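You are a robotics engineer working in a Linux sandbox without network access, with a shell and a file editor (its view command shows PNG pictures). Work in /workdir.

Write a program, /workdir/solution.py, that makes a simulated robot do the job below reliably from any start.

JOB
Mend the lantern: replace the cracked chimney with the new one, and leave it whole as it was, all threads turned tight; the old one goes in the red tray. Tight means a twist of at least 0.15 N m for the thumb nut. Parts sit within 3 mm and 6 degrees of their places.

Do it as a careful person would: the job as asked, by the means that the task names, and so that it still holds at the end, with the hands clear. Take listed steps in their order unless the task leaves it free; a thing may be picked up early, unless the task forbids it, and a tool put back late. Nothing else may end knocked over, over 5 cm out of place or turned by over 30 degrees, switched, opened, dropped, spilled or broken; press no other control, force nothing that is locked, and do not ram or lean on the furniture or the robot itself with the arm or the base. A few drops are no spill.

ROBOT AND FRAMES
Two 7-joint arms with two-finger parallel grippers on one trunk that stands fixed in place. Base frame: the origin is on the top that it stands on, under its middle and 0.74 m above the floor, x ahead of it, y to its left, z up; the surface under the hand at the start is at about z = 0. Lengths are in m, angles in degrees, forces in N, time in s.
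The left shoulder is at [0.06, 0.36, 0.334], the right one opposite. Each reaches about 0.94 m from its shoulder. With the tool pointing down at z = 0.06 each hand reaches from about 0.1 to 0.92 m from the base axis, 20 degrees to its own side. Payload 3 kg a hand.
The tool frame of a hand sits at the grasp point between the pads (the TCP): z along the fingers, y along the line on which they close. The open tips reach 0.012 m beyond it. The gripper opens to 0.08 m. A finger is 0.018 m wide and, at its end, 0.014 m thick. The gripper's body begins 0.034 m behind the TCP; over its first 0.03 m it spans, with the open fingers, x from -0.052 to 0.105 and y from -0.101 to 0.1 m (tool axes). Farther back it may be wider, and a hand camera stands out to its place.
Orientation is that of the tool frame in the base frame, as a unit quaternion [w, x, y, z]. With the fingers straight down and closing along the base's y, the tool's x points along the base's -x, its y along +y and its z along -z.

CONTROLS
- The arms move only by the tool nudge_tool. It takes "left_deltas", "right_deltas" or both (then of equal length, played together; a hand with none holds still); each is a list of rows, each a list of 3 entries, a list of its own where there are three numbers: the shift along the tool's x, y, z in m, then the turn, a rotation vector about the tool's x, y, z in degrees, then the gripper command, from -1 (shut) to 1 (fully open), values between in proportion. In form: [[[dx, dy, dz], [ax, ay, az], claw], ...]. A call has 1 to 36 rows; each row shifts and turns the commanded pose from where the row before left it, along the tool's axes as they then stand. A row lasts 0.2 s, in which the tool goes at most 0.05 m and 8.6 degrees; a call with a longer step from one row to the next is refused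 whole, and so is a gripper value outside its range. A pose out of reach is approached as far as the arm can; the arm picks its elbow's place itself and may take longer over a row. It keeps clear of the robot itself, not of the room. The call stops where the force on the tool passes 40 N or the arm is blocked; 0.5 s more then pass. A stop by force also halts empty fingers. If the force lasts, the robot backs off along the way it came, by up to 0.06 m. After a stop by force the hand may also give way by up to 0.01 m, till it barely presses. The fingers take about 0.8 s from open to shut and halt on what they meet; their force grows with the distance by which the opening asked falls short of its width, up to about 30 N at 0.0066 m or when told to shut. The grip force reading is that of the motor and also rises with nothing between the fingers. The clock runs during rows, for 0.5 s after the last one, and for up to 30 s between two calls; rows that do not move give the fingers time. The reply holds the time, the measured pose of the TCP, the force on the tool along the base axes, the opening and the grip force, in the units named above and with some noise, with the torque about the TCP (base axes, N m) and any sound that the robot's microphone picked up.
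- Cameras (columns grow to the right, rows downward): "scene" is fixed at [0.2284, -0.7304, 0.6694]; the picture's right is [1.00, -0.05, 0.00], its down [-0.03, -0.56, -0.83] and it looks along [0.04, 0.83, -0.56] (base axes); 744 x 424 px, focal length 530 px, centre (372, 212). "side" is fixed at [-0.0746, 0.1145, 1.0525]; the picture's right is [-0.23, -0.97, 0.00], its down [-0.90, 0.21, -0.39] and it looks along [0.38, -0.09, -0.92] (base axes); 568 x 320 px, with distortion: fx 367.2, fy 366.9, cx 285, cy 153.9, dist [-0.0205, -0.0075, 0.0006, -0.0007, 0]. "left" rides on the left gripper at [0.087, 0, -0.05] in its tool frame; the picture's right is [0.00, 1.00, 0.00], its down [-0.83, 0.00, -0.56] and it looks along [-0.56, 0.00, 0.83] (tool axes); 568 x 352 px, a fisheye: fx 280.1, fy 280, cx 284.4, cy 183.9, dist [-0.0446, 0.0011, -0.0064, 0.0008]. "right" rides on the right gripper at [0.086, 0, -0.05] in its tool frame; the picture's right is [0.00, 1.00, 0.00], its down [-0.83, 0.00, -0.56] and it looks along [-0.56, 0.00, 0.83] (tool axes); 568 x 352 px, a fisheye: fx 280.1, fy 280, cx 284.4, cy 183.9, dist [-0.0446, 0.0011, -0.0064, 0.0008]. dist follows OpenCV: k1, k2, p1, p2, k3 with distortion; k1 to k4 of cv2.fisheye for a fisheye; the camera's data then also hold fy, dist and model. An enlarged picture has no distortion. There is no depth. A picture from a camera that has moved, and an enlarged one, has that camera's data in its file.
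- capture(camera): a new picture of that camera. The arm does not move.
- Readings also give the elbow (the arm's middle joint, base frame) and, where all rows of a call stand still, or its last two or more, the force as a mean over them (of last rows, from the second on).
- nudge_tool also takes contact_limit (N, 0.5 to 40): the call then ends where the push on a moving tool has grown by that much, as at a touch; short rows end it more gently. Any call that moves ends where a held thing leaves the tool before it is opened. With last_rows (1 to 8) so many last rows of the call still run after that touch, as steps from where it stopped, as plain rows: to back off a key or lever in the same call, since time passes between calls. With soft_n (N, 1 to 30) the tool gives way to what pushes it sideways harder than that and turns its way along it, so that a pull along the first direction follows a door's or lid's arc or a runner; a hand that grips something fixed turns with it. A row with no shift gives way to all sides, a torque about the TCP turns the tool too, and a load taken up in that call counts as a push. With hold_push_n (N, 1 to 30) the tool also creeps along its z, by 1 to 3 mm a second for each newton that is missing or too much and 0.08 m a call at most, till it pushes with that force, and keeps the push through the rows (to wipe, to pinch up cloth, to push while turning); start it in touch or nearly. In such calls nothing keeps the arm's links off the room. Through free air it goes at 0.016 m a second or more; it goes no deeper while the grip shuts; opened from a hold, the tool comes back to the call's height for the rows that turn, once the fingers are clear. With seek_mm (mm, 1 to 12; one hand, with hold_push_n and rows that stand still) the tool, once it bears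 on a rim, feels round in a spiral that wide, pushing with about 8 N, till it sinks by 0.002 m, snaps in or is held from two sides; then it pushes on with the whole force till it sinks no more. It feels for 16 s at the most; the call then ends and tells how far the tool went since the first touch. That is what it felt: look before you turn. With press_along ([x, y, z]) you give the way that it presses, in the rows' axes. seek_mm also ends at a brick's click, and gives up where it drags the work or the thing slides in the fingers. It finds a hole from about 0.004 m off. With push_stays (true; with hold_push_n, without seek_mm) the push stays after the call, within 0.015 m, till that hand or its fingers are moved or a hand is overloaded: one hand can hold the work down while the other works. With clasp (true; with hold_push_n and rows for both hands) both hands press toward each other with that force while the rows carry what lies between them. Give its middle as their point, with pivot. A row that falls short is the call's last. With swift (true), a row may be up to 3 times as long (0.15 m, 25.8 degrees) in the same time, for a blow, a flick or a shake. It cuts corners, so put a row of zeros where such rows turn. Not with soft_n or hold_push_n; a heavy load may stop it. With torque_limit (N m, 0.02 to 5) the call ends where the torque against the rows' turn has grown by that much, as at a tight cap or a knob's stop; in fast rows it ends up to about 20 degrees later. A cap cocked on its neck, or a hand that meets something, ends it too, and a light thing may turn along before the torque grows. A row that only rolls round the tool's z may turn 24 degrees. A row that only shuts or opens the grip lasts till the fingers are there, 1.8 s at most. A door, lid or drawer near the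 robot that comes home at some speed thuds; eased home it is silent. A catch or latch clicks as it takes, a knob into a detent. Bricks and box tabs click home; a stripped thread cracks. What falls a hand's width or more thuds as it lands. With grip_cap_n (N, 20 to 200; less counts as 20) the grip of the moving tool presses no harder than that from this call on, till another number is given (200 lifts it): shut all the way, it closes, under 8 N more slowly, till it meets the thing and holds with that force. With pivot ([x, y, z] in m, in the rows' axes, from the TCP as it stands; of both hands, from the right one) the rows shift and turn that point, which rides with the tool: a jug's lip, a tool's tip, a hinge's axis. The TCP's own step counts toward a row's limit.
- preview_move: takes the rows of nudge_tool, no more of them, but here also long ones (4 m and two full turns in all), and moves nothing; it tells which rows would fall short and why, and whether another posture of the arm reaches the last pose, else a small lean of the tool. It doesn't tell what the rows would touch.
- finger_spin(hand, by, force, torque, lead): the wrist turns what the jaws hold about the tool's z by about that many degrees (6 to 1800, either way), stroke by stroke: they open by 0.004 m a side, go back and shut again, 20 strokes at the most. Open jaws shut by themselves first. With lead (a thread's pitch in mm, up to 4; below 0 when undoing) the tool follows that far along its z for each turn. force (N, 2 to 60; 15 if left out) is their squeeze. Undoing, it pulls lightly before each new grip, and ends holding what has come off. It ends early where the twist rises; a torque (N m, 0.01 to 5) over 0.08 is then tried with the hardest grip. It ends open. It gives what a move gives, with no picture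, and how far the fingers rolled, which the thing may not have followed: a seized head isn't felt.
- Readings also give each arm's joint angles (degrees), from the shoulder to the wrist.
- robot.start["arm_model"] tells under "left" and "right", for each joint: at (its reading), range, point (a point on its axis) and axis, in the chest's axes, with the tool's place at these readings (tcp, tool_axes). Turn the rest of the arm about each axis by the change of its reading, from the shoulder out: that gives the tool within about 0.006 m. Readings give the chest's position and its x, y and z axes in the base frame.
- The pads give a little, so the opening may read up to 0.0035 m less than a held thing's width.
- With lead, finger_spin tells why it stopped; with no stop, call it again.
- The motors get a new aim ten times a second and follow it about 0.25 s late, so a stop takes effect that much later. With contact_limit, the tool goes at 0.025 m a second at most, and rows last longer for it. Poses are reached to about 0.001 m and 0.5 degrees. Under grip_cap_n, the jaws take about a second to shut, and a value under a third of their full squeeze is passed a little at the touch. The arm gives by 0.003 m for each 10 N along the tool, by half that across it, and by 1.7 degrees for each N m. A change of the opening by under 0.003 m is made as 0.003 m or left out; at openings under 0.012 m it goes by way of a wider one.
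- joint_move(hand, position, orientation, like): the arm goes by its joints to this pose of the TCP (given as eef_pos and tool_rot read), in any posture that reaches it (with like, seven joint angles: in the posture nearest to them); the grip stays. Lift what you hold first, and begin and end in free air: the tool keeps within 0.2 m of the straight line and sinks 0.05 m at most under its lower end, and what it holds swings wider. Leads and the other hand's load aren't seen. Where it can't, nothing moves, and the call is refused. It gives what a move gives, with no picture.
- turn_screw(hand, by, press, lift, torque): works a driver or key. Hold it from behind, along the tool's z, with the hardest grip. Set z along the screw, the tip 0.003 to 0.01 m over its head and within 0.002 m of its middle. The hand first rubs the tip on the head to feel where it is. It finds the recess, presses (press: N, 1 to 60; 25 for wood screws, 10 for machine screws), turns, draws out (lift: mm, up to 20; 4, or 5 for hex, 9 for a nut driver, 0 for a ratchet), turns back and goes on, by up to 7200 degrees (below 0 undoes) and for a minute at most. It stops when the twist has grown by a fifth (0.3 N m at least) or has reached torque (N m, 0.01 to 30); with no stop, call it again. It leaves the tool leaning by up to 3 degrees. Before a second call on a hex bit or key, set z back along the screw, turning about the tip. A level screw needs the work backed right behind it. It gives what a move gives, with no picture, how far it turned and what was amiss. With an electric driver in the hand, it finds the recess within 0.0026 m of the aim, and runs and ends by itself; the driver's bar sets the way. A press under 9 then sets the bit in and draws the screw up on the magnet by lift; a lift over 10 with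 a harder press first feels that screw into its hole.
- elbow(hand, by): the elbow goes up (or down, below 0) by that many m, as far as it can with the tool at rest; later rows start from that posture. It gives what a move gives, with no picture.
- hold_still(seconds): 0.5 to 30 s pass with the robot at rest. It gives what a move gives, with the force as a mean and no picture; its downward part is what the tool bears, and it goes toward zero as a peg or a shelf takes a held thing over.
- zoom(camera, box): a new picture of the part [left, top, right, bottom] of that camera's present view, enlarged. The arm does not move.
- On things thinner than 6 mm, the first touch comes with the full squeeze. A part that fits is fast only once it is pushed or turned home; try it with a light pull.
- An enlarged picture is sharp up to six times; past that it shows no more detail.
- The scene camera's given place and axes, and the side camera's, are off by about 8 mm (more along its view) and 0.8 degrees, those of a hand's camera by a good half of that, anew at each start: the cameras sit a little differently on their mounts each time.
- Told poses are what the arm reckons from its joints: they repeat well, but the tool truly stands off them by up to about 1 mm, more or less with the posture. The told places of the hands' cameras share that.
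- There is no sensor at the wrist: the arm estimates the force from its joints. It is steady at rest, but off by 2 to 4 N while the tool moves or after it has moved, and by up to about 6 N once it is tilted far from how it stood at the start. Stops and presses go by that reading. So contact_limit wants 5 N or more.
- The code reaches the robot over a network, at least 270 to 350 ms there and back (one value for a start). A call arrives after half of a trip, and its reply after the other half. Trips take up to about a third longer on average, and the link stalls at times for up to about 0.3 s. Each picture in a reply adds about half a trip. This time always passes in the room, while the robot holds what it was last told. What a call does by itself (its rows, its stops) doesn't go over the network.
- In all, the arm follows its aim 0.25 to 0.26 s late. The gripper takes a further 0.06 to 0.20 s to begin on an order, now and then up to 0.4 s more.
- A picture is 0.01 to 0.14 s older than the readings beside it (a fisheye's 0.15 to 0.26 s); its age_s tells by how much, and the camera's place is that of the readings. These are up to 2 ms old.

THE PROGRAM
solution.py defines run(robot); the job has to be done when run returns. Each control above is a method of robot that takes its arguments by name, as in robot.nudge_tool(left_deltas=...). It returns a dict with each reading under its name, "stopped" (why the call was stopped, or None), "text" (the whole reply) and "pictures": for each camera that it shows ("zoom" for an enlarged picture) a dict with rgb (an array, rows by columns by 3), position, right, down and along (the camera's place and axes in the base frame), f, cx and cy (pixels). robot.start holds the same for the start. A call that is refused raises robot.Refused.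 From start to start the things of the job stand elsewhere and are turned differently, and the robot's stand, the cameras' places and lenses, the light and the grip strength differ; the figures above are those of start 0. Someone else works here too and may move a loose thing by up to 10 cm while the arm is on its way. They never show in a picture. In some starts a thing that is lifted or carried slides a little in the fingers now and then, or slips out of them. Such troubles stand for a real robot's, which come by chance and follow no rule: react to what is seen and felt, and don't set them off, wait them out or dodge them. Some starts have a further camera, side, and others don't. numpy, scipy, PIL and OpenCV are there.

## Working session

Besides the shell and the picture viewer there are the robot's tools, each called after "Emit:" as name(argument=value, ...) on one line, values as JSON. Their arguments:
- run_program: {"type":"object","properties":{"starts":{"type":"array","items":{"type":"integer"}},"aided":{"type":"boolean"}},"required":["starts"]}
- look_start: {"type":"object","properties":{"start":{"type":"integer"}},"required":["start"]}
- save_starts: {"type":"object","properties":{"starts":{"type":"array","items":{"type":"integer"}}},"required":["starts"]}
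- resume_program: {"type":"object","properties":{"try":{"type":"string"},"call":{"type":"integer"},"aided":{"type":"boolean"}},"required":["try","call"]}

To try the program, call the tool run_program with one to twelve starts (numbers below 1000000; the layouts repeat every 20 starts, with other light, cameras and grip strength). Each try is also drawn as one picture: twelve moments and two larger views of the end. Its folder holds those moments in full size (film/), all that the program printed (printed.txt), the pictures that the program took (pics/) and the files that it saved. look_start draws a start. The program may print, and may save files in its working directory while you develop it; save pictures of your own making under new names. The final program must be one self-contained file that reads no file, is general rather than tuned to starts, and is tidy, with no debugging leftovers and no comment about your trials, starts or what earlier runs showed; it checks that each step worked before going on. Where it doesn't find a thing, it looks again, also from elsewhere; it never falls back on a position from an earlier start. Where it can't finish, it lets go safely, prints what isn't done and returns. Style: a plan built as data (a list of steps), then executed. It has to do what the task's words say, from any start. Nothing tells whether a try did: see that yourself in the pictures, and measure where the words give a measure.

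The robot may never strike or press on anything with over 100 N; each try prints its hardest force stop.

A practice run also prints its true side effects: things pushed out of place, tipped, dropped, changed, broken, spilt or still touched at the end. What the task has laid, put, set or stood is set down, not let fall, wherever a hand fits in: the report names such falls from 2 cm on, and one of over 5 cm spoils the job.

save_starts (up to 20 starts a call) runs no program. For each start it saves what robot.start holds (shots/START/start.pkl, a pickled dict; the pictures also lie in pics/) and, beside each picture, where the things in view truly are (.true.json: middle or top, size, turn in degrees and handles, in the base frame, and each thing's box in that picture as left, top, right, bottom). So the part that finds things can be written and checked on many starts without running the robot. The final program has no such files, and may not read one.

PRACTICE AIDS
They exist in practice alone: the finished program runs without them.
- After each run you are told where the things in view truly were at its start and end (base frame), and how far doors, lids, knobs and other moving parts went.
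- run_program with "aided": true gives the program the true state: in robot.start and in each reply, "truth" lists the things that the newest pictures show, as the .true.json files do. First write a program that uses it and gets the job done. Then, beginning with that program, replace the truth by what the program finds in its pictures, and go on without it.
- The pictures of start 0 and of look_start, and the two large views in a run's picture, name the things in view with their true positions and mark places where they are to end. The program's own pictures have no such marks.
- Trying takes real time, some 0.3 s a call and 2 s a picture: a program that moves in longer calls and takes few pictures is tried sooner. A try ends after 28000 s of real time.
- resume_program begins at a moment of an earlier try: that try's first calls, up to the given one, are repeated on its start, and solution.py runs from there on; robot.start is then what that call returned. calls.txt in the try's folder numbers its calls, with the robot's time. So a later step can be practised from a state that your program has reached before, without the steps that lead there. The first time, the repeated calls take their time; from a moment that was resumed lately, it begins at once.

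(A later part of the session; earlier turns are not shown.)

```bash
cd /workdir && wc -l src/*.py dev/harness.py && cat src/g_bench.py
```

```text
   63 src/a_geom.py
   88 src/b_view.py
  164 src/c_shapes.py
  168 src/d_fit.py
   67 src/e_table.py
  245 src/f_arm.py
  300 src/g_bench.py
  259 src/h_job.py
   51 src/i_plan.py
  102 dev/harness.py
 1507 total


# ---------------------------------------------------------------- finding and handling things

LIKELY = 0.2     # the least colour score worth a closer look
LOOK_Z = 0.37    # the TCP's height for a look around
TRAY_Z = 0.005   # the floor of either tray
TOO_HARD = 0.7   # the strain from which a place is left to the other arm
RAKE = 35        # the hand's tilt for taking up a chimney that lies
TOPPLE = 40      # the hand's tilt at which a nut falls from its edge onto a face
MEETING = np.array([0.45, 0.0, 0.45])   # where one hand passes a nut to the other
# Where the left hand looks at the whole table from (x, y, z, yaw); the right one mirrors it.
OUTLOOKS = [(0.4, 0.4, 0.45, -90), (0.28, 0.32, 0.48, -35), (0.55, 0.36, 0.42, -125)]


class Thing:
    """A thing of the job: its height in the lantern, the postures that it can take, and how it was last seen."""

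    def __init__(self, name, seat_z, *kinds):
        self.name, self.seat_z, self.kinds = name, seat_z, kinds
        self.kind, self.pose, self.lost = kinds[0], None, False

    def slack(self, reach, rise, turn, lean=0.0):
        return Slack(reach, rise, turn, lean) if self.kind.period else Slack(reach, rise)

    def upright(self):
        return self.kind is self.kinds[0] and not tilt_of(self.pose)


class Bench:
    """The two arms and the things between them."""

    def __init__(self, robot):
        self.robot = robot
        self.arms = {hand: Arm(robot, hand) for hand in SIDES}
        self.foot, self.tray = Thing("lantern's foot", 0.0, FOOT), Thing("red tray", 0.0, TRAY)
        self.hood = Thing("hood", HOOD_Z, HOOD)
        self.old, self.new = (Thing(f"{state} chimney", GLASS_Z, CHIMNEY, LYING_CHIMNEY) for state in ("cracked", "new"))
        self.nuts = [Thing(f"{which} thumb nut", NUT_Z, NUT, LEANING_NUT, UPTURNED_NUT, NUT_ON_EDGE)
                     for which in ("first", "second")]
        self.things = [self.foot, self.hood, self.tray, self.old, self.new, *self.nuts]
        self.outlooks = itertools.cycle(OUTLOOKS)
        self.table = None

    def others(self, thing):
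        """The things that stand around, apart from this one."""
        return [other for other in self.things if other is not thing and other.pose is not None]

    def on_lantern(self, thing):
        return apart(thing.pose, self.foot.pose) < 0.07 and thing.pose[2] > GLASS_Z - 6 * MM

    # Choosing an arm and a yaw

    def partner(self, arm):
        return next(other for other in self.arms.values() if other is not arm)

    def use(self, arm):
        """Gets the other arm out of this one's way."""
        self.partner(arm).go_home()
        return arm

    def arm_for(self, *places, yaw=None):
        """The arm with the easiest and clearest way to all of the places."""
        def effort(arm, place):
            twisted = 0.0 if yaw is None else abs(wrapped(yaw - arm.easy_yaw(place)))
            room = min(self.table.room_along(place, (place[:3] + arm.shoulder) / 2), 0.1)
            return arm.strain(place) + ramp(twisted, 100, 125) + 0.1 * (apart(place, arm.shoulder) - room + twisted / 300)

        return self.use(min(self.arms.values(), key=lambda arm: sum(effort(arm, place) for place in places)))

    def able(self, arm, place):
        """This arm, if it has a load or gets at the place well enough; else the one that is best for it."""
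        return self.use(arm) if arm.load or arm.strain(place) < TOO_HARD else self.arm_for(place)

    def roomy_yaw(self, arm, thing, place, yaws):
        """The first of the yaws that is easy on the wrist, leaves the gripper room at a place and has not failed there."""
        yaws = arm.yaw_at(place, np.array(yaws, float))
        others = [other for other in self.others(thing) if apart(other.pose, place) > 0.04]
        room = np.minimum(self.table.hand_room(place[:3], yaws, others), 0.04)
        strain = ramp(abs(yaws - arm.easy_yaw(place)), 120, 150) + sum(0.1 * (abs(yaws - yaw) < 30) for yaw in arm.missed(place))
        return yaws[np.argmax(room - strain - 1e-3 * np.arange(len(yaws)))]

    def working_yaw(self, arm, thing, pose):
        """The hand's yaw for taking a thing from a pose or putting it there."""
        easy, fan = arm.easy_yaw(pose), np.array([0, 20, -20, 40, -40, 60, -60, 80, -80, 100, -100])
        over_foot = apart(pose, self.foot.pose) < 0.08
        if thing.kind.period:
            yaws = easy + wrapped(pose[3] - easy, 180) + np.array([0, 180])
        elif thing.kind is LEANING_NUT:
            yaws = easy + wrapped(bearing(axes_of(pose)[:, 2]) - easy, 180) + np.array([0, 180])
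        elif over_foot and thing.kind is CHIMNEY:
            yaws = sorted(self.foot.pose[3] + np.array([35, -35, 145, -145]), key=lambda yaw: abs(wrapped(yaw - easy)))
        elif over_foot and pose[2] > GLASS_H:
            yaws = bearing(pose[:3] - self.foot.pose[:3]) + fan[:5]
            return yaws[np.argmax(-ramp(abs(wrapped(yaws - easy)), 100, 150))]
        else:
            yaws = easy + fan
        return self.roomy_yaw(arm, thing, pose, yaws)

    # Finding

    def overview(self):
        """Pictures of the whole table, from both hands and the fixed cameras."""
        x, y, z, yaw = next(self.outlooks)
        for arm in self.arms.values():
            arm.travel(np.array([x, y * arm.side, 0]), yaw * arm.side, z)
        fixed = [name for name in self.robot.start["pictures"] if name not in SIDES]
        return ([arm.look() for arm in self.arms.values()]
                + [View(self.robot.capture(camera=name)["pictures"][name]) for name in fixed])

    def sightings(self, views, thing, middle=(0.48, 0.0), reach=(0.42, 0.58)):
        """The likely kinds and poses of a thing by its colours, on the table or on the lantern, best first."""
        kinds = {id(kind.patches): kind for kind in reversed(thing.kinds)}.values()
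        found = [(score * (1.0 if self.table.room(pose[None, :3])[0] > 0 else 0.5), kind, pose)
                 for kind in kinds for z in {0.0, thing.seat_z} for pose, score in scan(views, kind, z, middle, reach)
                 if score > LIKELY and not self.is_twin(thing, pose) and (z == 0 or apart(pose, self.foot.pose) < 0.2)]
        return [(kind, pose) for _, kind, pose in sorted(found, key=lambda entry: -entry[0])]

    def is_twin(self, thing, pose):
        return any(other.kinds[0] is thing.kinds[0] and apart(pose, other.pose) < 1.5 * other.kind.radius
                   for other in self.others(thing))

    def recognise(self, arm, thing, kind, guess):
        """The kind and pose of a thing at a guessed place, from an enlarged picture."""
        if kind.shape is None:
            return kind, guess
        view, level = arm.zoom(kind.shape, guess, 0.017), pose_at(guess, guess[2], guess[3])
        fits = [(like, measure(view, like.shape, level, Slack(0.012, 0.01, like.turn, like.lean)))
                for like in thing.kinds if like.patches is kind.patches]
        kind, (pose, quality, _) = max(fits, key=lambda entry: entry[1].quality - entry[0].shape.sure)
        require(quality > kind.shape.sure and not self.is_twin(thing, pose), f"the {thing.name} is not seen there")
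        pose[2], pose[3] = max(pose[2], 0.0), thing.pose[3] + wrapped(pose[3] - thing.pose[3], 180) if not tilt_of(pose) else pose[3]
        return kind, pose

    def look_around(self, arm, thing, place, turn):
        """Gives what passes for a thing around a place, as seen from above it."""
        with suppress(Trouble):
            arm = self.able(arm, place)
            arm.travel(place, arm.easy_yaw(place) + turn, LOOK_Z)
            for kind, pose in self.sightings([arm.look()], thing, place, 0.2)[:6]:
                with suppress(Trouble):
                    return [self.recognise(arm, thing, kind, pose)]
        return []

    def guesses(self, arm, thing):
        """Where a thing may be: where it was, then what shows around there, then all over the table."""
        kind, last = thing.kind, thing.pose
        if kind.shape and not thing.lost:
            yield kind, last
        for turn in (0, 90, -90):
            yield from self.look_around(arm, thing, last, turn)
        for _, lead in self.sightings(self.overview(), thing)[:5]:
            yield from self.look_around(arm, thing, lead, 0)

    def find(self, arm, thing):
        """Finds a thing afresh and leaves a hand high above it; this one, if it is able."""
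        last = thing.kind, thing.pose
        for thing.kind, guess in self.guesses(arm, thing):
            try:
                looker = self.able(arm, guess)
                if thing.kind.shape:
                    looker.travel(guess, self.working_yaw(looker, thing, guess))
                thing.kind, thing.pose = self.recognise(looker, thing, thing.kind, guess)
                thing.lost = False
                return thing.pose
            except Trouble:
                thing.kind, thing.pose = last
                arm.check_load()
        raise Trouble(f"the {thing.name} is not to be found")

    def sight(self, arm, name, shape, guess, slack, move=None):
        """Measures a pose in an enlarged picture; given a move, in one before it and one after it."""
        def glance():
            fit = measure(arm.zoom(shape, guess, slack.reach + 5 * MM), shape, guess, slack)
            require(fit.quality > shape.sure, f"the {name} is not seen where it should be")
            return fit

        fits = [glance()]
        if move:
            move()
            fits.append(glance())
        pose = agreed(fits, slack) if move else fits[0].pose
        pose[2] = max(pose[2], 0.0)
        return pose

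    def sight_again(self, arm, thing, move=None, lean=0.0):
        """Measures a thing that should not have moved by much."""
        cell = thing.kind.shape.cell
        thing.pose = self.sight(arm, thing.name, thing.kind.shape, thing.pose, thing.slack(5 * cell, 3 * cell, 3, lean), move)
        return thing.pose

    def sight_load(self, arm):
        """Measures how the load hangs in the fingers."""
        arm.check_load()
        thing, shape = arm.load, arm.load.kind.grip.shape
        pose = self.sight(arm, thing.name, shape, arm.load_pose(), thing.slack(7 * shape.cell, 6 * shape.cell, 3, 4))
        arm.note_load(pose[:3], axes_of(pose))

    # Handling

    def pick(self, arm, thing):
        """Takes up a thing that has just been found."""
        def grasp_point():
            return placed(thing.pose, thing.kind.grip.z * UP)

        arm.open(thing.kind.grip.opening)
        arm.go(at(grasp_point(), arm.aim[2]), self.working_yaw(arm, thing, thing.pose))
        arm.descend(grasp_point()[2])
        turned = thing.pose[3] - self.sight_again(arm, thing)[3]
        arm.settle(grasp_point(), arm.yaw - turned)
        arm.shut_on(thing)
        arm.go(arm.aim + 0.025 * UP, step=5 * MM)
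        arm.check_load()

    def pick_fallen(self, arm, chimney):
        """Takes a lying chimney by one end, with the hand raked, and turns it upright in the air."""
        pose = self.sight_again(arm, chimney, lambda: arm.go(arm.aim + 0.1 * heading(arm.yaw + 90)), lean=4)
        ends = {turn: placed(pose, (GLASS_H / 2 - 0.015) * heading(turn) + (GLASS_R + 4.5 * MM) * UP) for turn in (0, 180)}
        rooms = {turn: min(self.table.hand_room(end + ahead * heading(pose[3] + turn), pose[3] + turn, self.others(chimney))
                           for ahead in np.array([0.0, 0.06, 0.12])[:, None, None])[0] for turn, end in ends.items()}
        twists = {turn: abs(wrapped(pose[3] + turn - arm.easy_yaw(pose))) for turn in ends}
        turn = max(ends, key=lambda turn: min(rooms[turn], 0.04) - ramp(twists[turn], 120, 150))
        arm.open(chimney.kind.grip.opening)
        arm.travel(ends[turn], pose[3] + turn)
        arm.set_tilt(RAKE)
        arm.descend(ends[turn][2])
        arm.settle(ends[turn], within=1.5 * MM)
        arm.shut_on(chimney)
        upright = axes_of(pose_at(pose, 0, turn)) @ np.array([[0, 0, 1], [0, 1, 0], [-1, 0, 0]])
        arm.note_load(placed(pose, (GLASS_R + RIM_R) * UP - GLASS_H / 2 * heading(turn)), axes_of(pose) @ upright)
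        chimney.kind = CHIMNEY
        arm.rise(CLEAR_Z + GLASS_H)
        arm.set_tilt(RAKE - 90)

    def fetch(self, arm, thing):
        """Takes a thing up. One that lies badly, or beyond this arm, is first stood on a better spot."""
        if arm.load is thing:
            return
        pose = self.find(arm, thing)
        if not self.on_lantern(thing) and (thing.kind is LYING_CHIMNEY or tilt_of(pose) or arm.strain(pose) > 0.7):
            helper = self.arm_for(pose)
            self.find(helper, thing)
            (self.pick_fallen if thing.kind is LYING_CHIMNEY else self.pick)(helper, thing)
            self.park(helper, taker=arm)
            self.find(self.use(arm), thing)
        self.pick(arm, thing)

    def set_down(self, arm, place, yaw, over, within):
        """Lowers the load onto a place below the hand and keeps hold of it; gives how far above it it rests."""
        above, yaw = place[:3] + over * UP, arm.yaw_at(place, yaw)
        arm.go(at(arm.tcp_for(above, yaw), arm.aim[2]), yaw)
        arm.descend(arm.tcp_for(above, yaw)[2])
        arm.settle(above, yaw, within)
        return arm.touch_down(place[2]) - place[2]

    def put(self, arm, place, yaw, within):
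        """Sets the load down exactly at a place and lets go."""
        height = self.set_down(arm, place, yaw, 0.016, within)
        require(abs(height) < 3 * MM, f"the {arm.load.name} rests {height / MM:.0f} mm off its height")
        self.release(arm, place[2])

    def release(self, arm, z):
        """Lets go of the load where it rests at height z, and sees that it stays there."""
        thing, pose = arm.load, arm.load_pose()
        thing.pose = pose_at(pose, z, pose[3])
        arm.open(thing.kind.grip.opening)
        arm.go(arm.aim + 0.04 * UP, step=0.01)
        arm.rise()
        self.sight_again(arm, thing)

    def park(self, arm, taker=None):
        """Sets the load down on a bare spot of the table."""
        thing, leeway = arm.load, 0.02
        _, spot, yaw = self.table.free_spot(arm, thing.kind.radius, self.others(thing), self.foot.pose, taker)
        arm.travel(spot, yaw)
        with suppress(Trouble):
            if not arm.tilt:
                self.sight_load(arm)
                leeway = 3 * MM + thing.kind.radius * np.radians(tilt_of(arm.load_pose()))
        arm.check_load()
        try:
            require(self.set_down(arm, spot, yaw, leeway + 0.008, 2 * MM) < leeway, "the spot is not bare")
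        except Trouble:
            self.table.give_up(spot)
            raise
        self.release(arm, 0.0)

    def recover(self):
        """After a step went wrong: brings the hands up into the clear, and empty."""
        for arm in self.arms.values():
            if arm.load and not arm.is_on(arm.load):
                thing, last, arm.load = arm.load, arm.tip(), None
                if apart(last, thing.pose) > 0.02:
                    thing.pose = pose_at(last, 0.0, thing.pose[3])
            if not arm.load and arm.claw == -1:
                arm.open(min(arm.opening + 0.012, 0.08))
            arm.rise()
        for arm in self.arms.values():
            if arm.load:
                self.park(self.use(arm))
```

```bash
cd /workdir && cat src/f_arm.py
```

```text
# ---------------------------------------------------------------- the arms
# A hand's yaw is the way that its camera faces, counted on without wrapping. Its tilt, about the line on which
# the fingers close, is 0 when they point straight down and grows as they swing toward the camera's side.
# Its bank is a further turn about the fingers.

SIDES = {"left": 1, "right": -1}
CLEAR_Z = 0.29   # above everything on the table
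TIPS = 0.012     # how far the finger tips reach below the TCP


def claw_for(opening):
    return round(opening / 0.04 - 1, 3)


def pause(claw, count=1):
    return [[[0, 0, 0], [0, 0, 0], claw]] * count


def roll(by, count, claw, lead=0.0):
    """Rows that roll the tool clockwise, seen from above, and lower it by lead on the way."""
    turn = [0, 0, round(by / count, 1)]
    return [[[0, 0, lead], turn, claw]] + [[[0, 0, 0], turn, claw]] * (count - 1)


def after(position, axes, row):
    return position + axes @ row[0], axes @ Rotation.from_rotvec(row[1], degrees=True).as_matrix()


class Arm:
    def __init__(self, robot, hand):
        self.robot, self.hand, self.side = robot, hand, SIDES[hand]
        self.shoulder = np.array([0.06, 0.36 * self.side, 0.334])
        self.yaw, self.tilt, self.bank, self.claw = 0.0, 0.0, 0.0, 1.0
        self.read(robot.start)
        self.aim_where_it_is()
        self.first_picture = robot.start["pictures"][hand], self.tcp, self.axes
        self.mount = np.zeros(6)
        self.table = None
        self.misses = []   # the places and yaws that the hand did not get to
        self.load = None   # the thing in the fingers
        self.hold = None   # its place and axes in the tool's frame

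    def read(self, reply):
        w, x, y, z = reply[self.hand + "_tool_rot"]
        self.tcp, self.axes = np.array(reply[self.hand + "_eef_pos"]), Rotation.from_quat([x, y, z, w]).as_matrix()
        self.opening, self.force = reply[self.hand + "_finger_gap"], np.array(reply[self.hand + "_ft_force"])

    def axes_at(self, yaw):
        return Rotation.from_euler("ZYZ", [yaw, 180 + self.tilt, self.bank], degrees=True).as_matrix()

    def yaw_of(self, axes):
        return self.yaw + wrapped(bearing(axes[:, 1]) - 90 - self.yaw)

    def aim_where_it_is(self):
        self.aim, self.aim_axes, self.yaw = self.tcp, self.axes, self.yaw_of(self.axes)

    def easy_yaw(self, place):
        """The yaw at which the wrist is in the middle of its range."""
        return bearing(place[..., :3] - self.shoulder) - 45 * self.side

    def yaw_at(self, place, yaw):
        """The same yaw, within the wrist's range."""
        return self.easy_yaw(place) + wrapped(yaw - self.easy_yaw(place))

    def strain(self, place):
        """0 for a place on the table that is easy to get at, 1 or more for one that the hand will hardly reach."""
        reach, across = apart(place, self.shoulder), -place[1] * self.side
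        return ramp(reach, 0.33, 0.27) + ramp(reach, 0.75, 0.85) + ramp(across, 0.15, 0.35) + 0.4 * len(self.missed(place))

    def missed(self, place):
        """The yaws at which the hand has failed to get to a place."""
        return [yaw for miss, yaw in self.misses if apart(miss, place) < 0.04]

    def require_at(self, target, yaw, within, why):
        if np.linalg.norm(self.tcp - target) > within:
            self.misses.append((target, yaw))
            raise Trouble(f"the {self.hand} hand does not get to its place: {why}")

    def within_reach(self, place, z):
        """The point over a place at height z, or as high as the arm gets there."""
        out = apart(place, self.shoulder) - 0.088
        return at(place, min(z, self.shoulder[2] - 0.21 + np.sqrt(max(0.705**2 - out**2, 0.03))))

    # Moving

    def play(self, rows, **options):
        """Runs the rows; gives the reason if they were stopped."""
        for first in range(0, len(rows), 36):
            batch = rows[first:first + 36]
            reply = self.robot.nudge_tool(**{self.hand + "_deltas": batch}, **options)
            self.read(reply)
            self.claw = batch[-1][2]
            if reply["stopped"]:
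                self.aim_where_it_is()
                return reply["stopped"]
            for row in batch:
                self.aim, self.aim_axes = after(self.aim, self.aim_axes, row)
                self.yaw = self.yaw_of(self.aim_axes)
            if "out of reach" in reply["text"]:
                self.aim_where_it_is()
        return None

    def do(self, rows, **options):
        stop = self.play(rows, **options)
        require(stop is None, f"the {self.hand} arm was stopped: {stop}")

    def rows_to(self, target, yaw, step):
        lean = Rotation.from_matrix(self.axes_at(self.yaw).T @ self.aim_axes).as_rotvec(degrees=True)
        count = int(max(np.linalg.norm(target - self.aim) / step, (abs(yaw - self.yaw) + np.linalg.norm(lean)) / 8)) + 1
        rows, position, axes = [], self.aim, self.aim_axes
        for share in np.arange(1, count + 1) / count:
            wanted = (self.axes_at(self.yaw + share * (yaw - self.yaw))
                      @ Rotation.from_rotvec((1 - share) * lean, degrees=True).as_matrix())
            shift = (self.aim + share * (target - self.aim) - position) @ axes
            turn = Rotation.from_matrix(axes.T @ wanted).as_rotvec(degrees=True)
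            rows.append([shift.round(4).tolist(), turn.round(1).tolist(), self.claw])
            position, axes = after(position, axes, rows[-1])
        return rows

    def go(self, target, yaw=None, step=None):
        yaw = self.yaw if yaw is None else yaw
        self.do(self.rows_to(target, yaw, step or (0.02 if self.load else 0.04)))
        self.require_at(target, yaw, 0.04, "out of reach")

    def set_tilt(self, tilt, bank=0.0):
        self.tilt, self.bank = tilt, bank
        self.go(self.aim)

    def turn(self, by):
        """Rolls the hand clockwise, seen from above."""
        self.do(roll(by, int(abs(by) / 23) + 1, self.claw))

    def settle(self, target, yaw=None, within=0.6 * MM):
        """Brings the TCP, or the load's underside, to a point close by, against the friction in the joints."""
        yaw, force = self.yaw if yaw is None else yaw, self.force
        for count in range(7):
            miss, twist = target - self.tip(), yaw - self.yaw_of(self.axes)
            if np.linalg.norm(miss * [1, 1, 0.4]) < within * (1 + 0.1 * count) and abs(twist) < 0.7:
                return
            require(np.linalg.norm(self.force - force) < 9, f"something is in the {self.hand} hand's way")
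            gain = 1.0 if np.linalg.norm(miss) > 2 * MM else 0.6
            self.go(self.aim + gain * miss, yaw if abs(twist) >= 0.7 else self.yaw, step=0.01)
        self.require_at(target + self.tcp - self.tip(), yaw, within + 1.5 * MM, "it does not settle")

    def clear_z(self, place):
        """The height at which the hand passes over everything from here to a place, and its load does."""
        near_tall = self.load and self.table.room_along(self.aim, place) < self.load.kind.radius + 0.04
        return CLEAR_Z + max(self.hang() if near_tall else 0.0, TIPS)

    def rise(self, z=0.0):
        target = self.within_reach(self.aim, max(z, self.clear_z(self.aim)))
        if target[2] > self.aim[2] + MM:
            self.go(target)
        if self.tilt and not self.load:
            self.set_tilt(0.0)

    def travel(self, place, yaw, z=0.0):
        """Rises and crosses to a place."""
        self.rise(self.clear_z(place))
        target, yaw = self.within_reach(place, max(z, self.clear_z(place))), self.yaw_at(place, yaw)
        if np.linalg.norm(target - self.aim) > 3 * MM or abs(yaw - self.yaw) > 1:
            self.go(target, yaw)

    def go_home(self):
        self.travel(np.array([0.36, 0.5 * self.side, 0.0]), -70 * self.side, 0.45)

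    def approach(self, target):
        """Goes to a point slowly, and ends softly at anything in the way."""
        force = self.force
        stop = self.play(self.rows_to(target, self.yaw, 0.01), contact_limit=9)
        if stop and np.linalg.norm(self.force - force) < 6:
            self.check_load()
            stop = self.play(self.rows_to(target, self.yaw, 0.01), contact_limit=9)
        self.check_load()
        self.require_at(target, self.yaw, 5 * MM, stop or "out of reach")

    def descend(self, z):
        self.approach(at(self.aim, z))

    def touch_down(self, z):
        """Lowers the load till its underside rests, at z or little deeper; gives the height where it did."""
        target = at(self.aim, z + self.hang() - 5 * MM)
        require(self.play(self.rows_to(target, self.yaw, 2 * MM), contact_limit=5), "nothing bears the load")
        self.check_load()
        return self.tip()[2]

    # Holding

    def open(self, opening):
        self.load = None
        if self.claw != claw_for(opening):
            self.do(pause(claw_for(opening)))

    def shut_on(self, thing):
        self.do(pause(-1), grip_cap_n=thing.kind.grip.squeeze)
        require(self.is_on(thing), f"the fingers did not close on the {thing.name}")
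        self.load = thing
        self.note_load(thing.pose[:3], axes_of(thing.pose))

    def is_on(self, thing):
        return abs(self.opening - thing.kind.grip.width) < 1.5 * MM + 0.04 * thing.kind.grip.width

    def check_load(self):
        if self.load:
            require(self.is_on(self.load), f"the {self.load.name} has left the fingers")

    def note_load(self, position, axes):
        self.hold = (position - self.tcp) @ self.axes, self.axes.T @ axes

    def tip(self):
        """The middle of the load's underside, or else the TCP."""
        return self.tcp + self.axes @ self.hold[0] if self.load else self.tcp

    def hang(self):
        return self.tcp[2] - self.tip()[2]

    def load_pose(self):
        return np.r_[self.tip(), Rotation.from_matrix(self.axes @ self.hold[1]).as_euler("ZYX", degrees=True)]

    def tcp_for(self, place, yaw):
        """Where the TCP has to be, at this yaw, for the load's underside to be at a place."""
        return place[:3] - self.axes_at(yaw) @ self.hold[0]

    # Looking

    def look(self):
        return View(self.robot.capture(camera=self.hand)["pictures"][self.hand], self.mount)

    def camera(self):
        picture, tcp, axes = self.first_picture
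        turn = self.axes @ axes.T
        moved = {key: turn @ picture[key] for key in ("right", "down", "along")}
        return Camera({**picture, **moved, "position": self.tcp + turn @ (picture["position"] - tcp)}, self.mount)

    def zoom(self, shape, pose, margin):
        """An enlarged view of where the shape should be, with a margin (m) around it."""
        camera = self.camera()
        pixels = outline_in(camera, shape, pose)[1]
        half = np.ptp(pixels, axis=0).max() / 2 + margin * camera.scale(pose[:3])
        half = int(np.clip(half, 50, camera.size.min() / 2 - 1))
        x, y = np.clip((pixels.min(0) + pixels.max(0)) / 2, half, camera.size - half).astype(int).tolist()
        reply = self.robot.zoom(camera=self.hand, box=[x - half, y - half, x + half, y + half])
        return View(reply["pictures"]["zoom"], self.mount)
```

```bash
cd /workdir && cat src/h_job.py src/i_plan.py
```

```text
# ---------------------------------------------------------------- the steps of the job

ON, OFF = 1, -1   # the ways to turn a nut
SWING = 90        # a stroke's angle; its middle lies along the lantern's length
LEAD = 0.25 * MM  # how far a nut goes in a stroke
TIGHT = 0.15      # the twist (N m) that a nut has to bear


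def stroke(way):
    """Rows that take hold of a nut, turn it and let go."""
    return pause(-1) + roll(way * SWING, 5, -1, way * 0.2 * MM) + pause(-1, 2) + pause(claw_for(NUT.grip.opening))


def stroke_back(way):
    claw = claw_for(NUT.grip.opening)
    return roll(-way * SWING, 4, claw) + pause(claw, 2)


class Job(Bench):
    """Each step can be tried again with empty hands, from what is then seen."""

    def outward(self, end):
        """The bearing from the lantern's middle to the stud at its end 0 or 1."""
        return self.foot.pose[3] + 180 * end

    def seat(self, end):
        return pose_at(self.foot.pose[:3] + STUD_X * heading(self.outward(end)), NUT_Z)

    def find_lantern(self, arm):
        """Finds the lantern by its hood or its foot, and takes what is on it to have moved along."""
        parts = [thing for thing in self.others(self.foot) if self.on_lantern(thing) and thing is not arm.load]
        before, guide = self.foot.pose, self.hood if self.hood in parts else self.foot
        pose = self.find(arm, guide)
        self.foot.pose = pose_at(pose, 0.0, before[3] + wrapped(pose[3] - before[3], 180))
        for part in parts:
            if part is not guide:
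                part.pose = np.r_[placed(self.foot.pose, (part.pose[:3] - before[:3]) @ axes_of(before)), part.pose[3:]]
        return self.foot.pose

    def survey(self):
        views = self.overview()
        self.table = Table(views + [View(picture) for picture in self.robot.start["pictures"].values()])
        for arm in self.arms.values():
            arm.table = self.table
        found = []
        for thing, kind, z in ((self.hood, LANTERN, HOOD_Z), (self.tray, TRAY, 0.0), (self.new, CHIMNEY, TRAY_Z)):
            poses = [pose for pose, score in scan(views, kind, z, (0.48, 0.0), (0.42, 0.58))
                     if score > LIKELY and all(apart(pose, other) > 0.1 for other in found)]
            require(poses, f"the {thing.name} is not in sight")
            thing.pose = poses[0]
            found.append(thing.pose)
        self.foot.pose, self.old.pose = (pose_at(self.hood.pose, z, self.hood.pose[3]) for z in (0.0, GLASS_Z))
        for end, nut in enumerate(self.nuts):
            nut.pose = self.seat(end)

    def calibrate(self, hand):
        """Finds how the hand's camera sits, by looking at the lantern's hood from all round."""
        arm = self.use(self.arms[hand])
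        arm.open(NUT.grip.opening)
        arm.mount = np.zeros(6)
        self.find_lantern(arm)
        pose, matches = self.hood.pose, []
        for turn, z, aside in ((0, 0.29, 0), (90, 0.29, 0), (45, 0.36, 0.05), (-90, 0.29, 0), (-45, 0.27, 0)):
            yaw = arm.easy_yaw(pose) + turn
            arm.go(at(pose[:3] + aside * heading(yaw + 90), z), yaw)
            matches.append(measure(arm.zoom(HOOD_SHAPE, pose, 0.02), HOOD_SHAPE, pose, Slack(0.018, 0.01, 3, 1)).match)
            pose, arm.mount = fit_mount(matches, pose_at(pose, HOOD_Z, pose[3]), arm.mount)
        require(min(quality_of(match, pose) for match in matches) > 0.2, "the views of the lantern do not agree")
        self.hood.pose = pose_at(pose, HOOD_Z, pose[3])

    def lay_aside(self, name):
        """Puts a part of the lantern on the table, with the arm that holds it or else has the most room for it."""
        def ease(arm):
            room = self.table.free_spot(arm, thing.kind.radius, self.others(thing), self.foot.pose)[0]
            return 9 * (arm.load is thing) + min(room, 0.05) - arm.strain(thing.pose)

        thing = next(thing for thing in self.things if thing.name == name)
        arm = self.use(max(self.arms.values(), key=ease))
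        if not arm.load and self.on_lantern(thing):
            self.find_lantern(arm)
        self.fetch(arm, thing)
        self.park(arm)

    # The nuts

    def arm_at(self, end):
        holding = [arm for arm in self.arms.values() if np.linalg.norm(arm.tcp - self.seat(end)[:3]) < 0.04]
        return holding[0] if holding else self.arm_for(self.seat(end), yaw=self.outward(end))

    def centre_on(self, arm, nut, way):
        """From the end of a stroke: sees the nut from two sides and puts the fingers around it for the next one."""
        pose = self.sight_again(arm, nut, lambda: arm.turn(-way * SWING))
        target = at(pose, pose[2] + NUT.grip.z)
        if arm.aim[2] > target[2] + 5 * MM:
            arm.go(at(target, arm.aim[2]))
            arm.descend(target[2])
        arm.settle(target)
        return pose[2]

    def meet_nut(self, arm, end, way):
        """Has the open fingers around a nut on its stud; gives the nut's height."""
        nut = self.nuts[end]
        if arm.tcp[2] < STUD_Z + 0.02:
            return nut.pose[2]
        arm.open(NUT.grip.opening)
        self.find_lantern(arm)
        seat = self.seat(end)
        arm.go(at(seat, arm.aim[2]), arm.yaw_at(seat, self.outward(end)) - way * SWING / 2)
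        arm.descend(NUT_Z + 0.042)
        nut.pose = self.sight(arm, nut.name, NUT_SHAPE, seat + [0, 0, 3 * MM, 0, 0, 0], Slack(5 * MM, 4 * MM))
        return self.centre_on(arm, nut, way)

    def turn_nut(self, arm, nut, way):
        """Two strokes; gives the nut's height after them."""
        arm.do(stroke(way) + stroke_back(way) + stroke(way), grip_cap_n=NUT.grip.squeeze)
        nut.pose[2] -= 2 * way * LEAD
        return self.centre_on(arm, nut, way)

    def unscrew(self, end):
        arm, nut = self.arm_at(end), self.nuts[end]
        if not self.on_lantern(nut):
            return
        heights = [self.meet_nut(arm, end, OFF)]
        while len(heights) < 3 or heights[-1] < NUT_Z + 5.5 * MM or heights[-1] - heights[-3] > 2 * LEAD:
            require(len(heights) < 22, f"the {nut.name} does not come up")
            heights.append(self.turn_nut(arm, nut, OFF))
        grasp = arm.aim
        arm.shut_on(nut)
        arm.go(grasp + 0.025 * UP, step=3 * MM)
        try:
            self.sight(arm, "bare stud", STUD_SHAPE, pose_at(nut.pose, NUT_Z), Slack(3 * MM, 1.5 * MM))
        except Trouble:
            arm.check_load()
            arm.descend(grasp[2])
            arm.open(NUT.grip.opening)
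            raise

    def start_nut(self, end):
        arm, nut = self.arm_at(end), self.nuts[end]
        if self.on_lantern(nut):
            self.meet_nut(arm, end, ON)
            return
        self.fetch(arm, nut)
        self.find_lantern(arm)
        self.sight_load(arm)
        seat = self.seat(end)
        arm.go(at(seat, arm.aim[2]), arm.yaw_at(seat, self.outward(end)) - SWING / 2)
        arm.descend(STUD_Z + 0.022 + arm.hang())
        seat = self.sight(arm, "stud", STUD_SHAPE, seat, Slack(4 * MM, 1.5 * MM), lambda: arm.turn(-SWING))
        for _ in range(4):
            self.sight_load(arm)
            height = self.set_down(arm, at(seat, STUD_Z - 0.5 * MM), arm.yaw, 2.5 * MM, 0.45 * MM)
            self.sight_load(arm)
            if abs(height) < 2.5 * MM and apart(arm.tip(), seat) < MM:
                break
            arm.go(arm.aim + 5 * MM * UP)
        else:
            raise Trouble(f"the {nut.name} does not meet its stud")
        nut.pose, arm.load = pose_at(seat, STUD_Z - MM), None
        arm.do(stroke(ON))
        self.centre_on(arm, nut, ON)

    def screw_down(self, end):
        arm, nut = self.arm_at(end), self.nuts[end]
        height = self.meet_nut(arm, end, ON)
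        for _ in range(20):
            if height < NUT_Z + 5 * LEAD:
                return
            height = self.turn_nut(arm, nut, ON)
        raise Trouble(f"the {nut.name} does not go down")

    def twist_borne(self, arm):
        """Turns the nut on a little with the hardest grip; gives the twist that goes as the fingers let go."""
        arm.do(pause(-1) + roll(15, 5, -1) + pause(-1, 3), grip_cap_n=NUT.grip.squeeze)
        held = arm.twist
        arm.do(pause(claw_for(NUT.grip.opening), 4))
        return held - arm.twist

    def tighten(self, end):
        arm, nut = self.arm_at(end), self.nuts[end]
        self.meet_nut(arm, end, ON)
        for _ in range(14):
            start = arm.yaw
            tight = arm.spin(70, 1.3 * TIGHT) and self.twist_borne(arm) > 1.2 * TIGHT
            arm.open(NUT.grip.opening)
            arm.go(arm.aim, start - SWING)
            height = self.centre_on(arm, nut, ON)
            if tight:
                require(height < NUT_Z + MM, f"the {nut.name} binds above its seat")
                return
        raise Trouble(f"the {nut.name} does not get tight")

    # The chimneys and the hood

    def discard_chimney(self):
        old = self.old
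        arm = self.arm_for(self.foot.pose, self.tray.pose)
        self.find(arm, self.tray)
        if self.on_lantern(old):
            self.find_lantern(arm)
        self.fetch(arm, old)
        tray = self.tray.pose
        arm.travel(tray, self.working_yaw(arm, old, tray))
        self.sight_load(arm)
        arm.descend(0.06 + arm.hang())
        seen = self.sightings([arm.look()], self.tray, 0.0, tray, 0.03)
        require(seen and apart(seen[0][1], tray) < 0.02, "the red tray has moved")
        self.put(arm, at(tray, TRAY_Z), arm.yaw, 2 * MM)

    def fit_chimney(self):
        new = self.new
        arm = self.arm_for(new.pose, self.foot.pose, self.foot.pose)
        self.find_lantern(arm)
        self.fetch(arm, new)
        arm.travel(self.foot.pose, self.working_yaw(arm, new, self.foot.pose))
        foot = self.sight_again(arm, self.foot)
        self.sight_load(arm)
        self.put(arm, at(foot, GLASS_Z), arm.yaw, 0.6 * MM)
        foot = self.sight_again(arm, self.foot)
        require(apart(new.pose, foot) < 3 * MM and abs(new.pose[2] - GLASS_Z) < 3 * MM, "the new chimney is not seated")

    def put_on_hood(self):
        hood = self.hood
        arm = self.arm_for(hood.pose, self.foot.pose, self.foot.pose)
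        foot = self.find_lantern(arm)
        self.fetch(arm, hood)
        yaw = self.working_yaw(arm, hood, foot)
        aside = 0.075 * heading(yaw + 90)
        arm.travel(foot[:3] + aside, yaw)
        studs = self.sight(arm, "pair of studs", STUDS_SHAPE, pose_at(foot, NUT_Z, foot[3]), Slack(5 * MM, 2 * MM, 2),
                           lambda: arm.travel(foot[:3] - aside, yaw))
        self.sight_load(arm)
        require(tilt_of(arm.load_pose()) < 3, "the hood hangs askew")
        self.put(arm, at(studs, HOOD_Z), arm.yaw + wrapped(studs[3] - arm.load_pose()[3], 180), 0.5 * MM)
        pose = self.sight_again(arm, hood, lambda: arm.turn(np.copysign(90, arm.yaw - arm.easy_yaw(foot))), lean=2)
        hood.pose = pose_at(pose, HOOD_Z, pose[3])
        require(abs(pose[2] - HOOD_Z) < 2 * MM and tilt_of(pose) < 1.5, "the hood does not lie flat")

    # The end

    def check_tray(self):
        """Sees that the cracked chimney still stands in the red tray, and puts it back if it does not."""
        arm = self.arm_for(self.tray.pose)
        if apart(self.find(arm, self.old), self.find(arm, self.tray)) > 0.045:
            self.discard_chimney()

    def clear_away(self):
        for arm in self.arms.values():
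            arm.go_home()

    def let_go(self):
        """Sets down whatever is held and draws the hands back."""
        for _ in range(3):
            with suppress(Trouble, self.robot.Refused):
                self.recover()
                self.clear_away()
                return


# ---------------------------------------------------------------- the plan

Step = namedtuple("Step", "words action arguments", defaults=[()])
ATTEMPTS = 5

PLAN = [
    Step("find the lantern, the new chimney and the red tray", Job.survey),
    Step("calibrate the left hand's camera", Job.calibrate, ["left"]),
    Step("calibrate the right hand's camera", Job.calibrate, ["right"]),
    Step("unscrew the first thumb nut", Job.unscrew, [0]),
    Step("lay the first thumb nut aside", Job.lay_aside, ["first thumb nut"]),
    Step("unscrew the second thumb nut", Job.unscrew, [1]),
    Step("lay the second thumb nut aside", Job.lay_aside, ["second thumb nut"]),
    Step("take off the hood and lay it aside", Job.lay_aside, ["hood"]),
    Step("stand the cracked chimney in the red tray", Job.discard_chimney),
    Step("seat the new chimney in the lantern", Job.fit_chimney),
    Step("put the hood back on", Job.put_on_hood),
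    Step("start the first thumb nut on its stud", Job.start_nut, [0]),
    Step("screw the first thumb nut down", Job.screw_down, [0]),
    Step("start the second thumb nut on its stud", Job.start_nut, [1]),
    Step("screw the second thumb nut down", Job.screw_down, [1]),
    Step("turn the second thumb nut tight", Job.tighten, [1]),
    Step("turn the first thumb nut tight", Job.tighten, [0]),
    Step("see that the cracked chimney is in the red tray", Job.check_tray),
    Step("take the hands clear", Job.clear_away),
]


def attempt(job, step):
    """Does a step, trying again from the clear where it goes wrong; tells whether it worked."""
    for count in range(ATTEMPTS):
        try:
            if count:
                job.recover()
            step.action(job, *step.arguments)
            return True
        except (Trouble, job.robot.Refused) as trouble:
            print(f"{step.words}: {trouble}")
    return False


def run(robot):
    job = Job(robot)
    for index, step in enumerate(PLAN):
        if not attempt(job, step):
            job.let_go()
            print("Not done: " + "; ".join(rest.words for rest in PLAN[index:]) + ".")
            return
    print("The lantern is mended.")
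```

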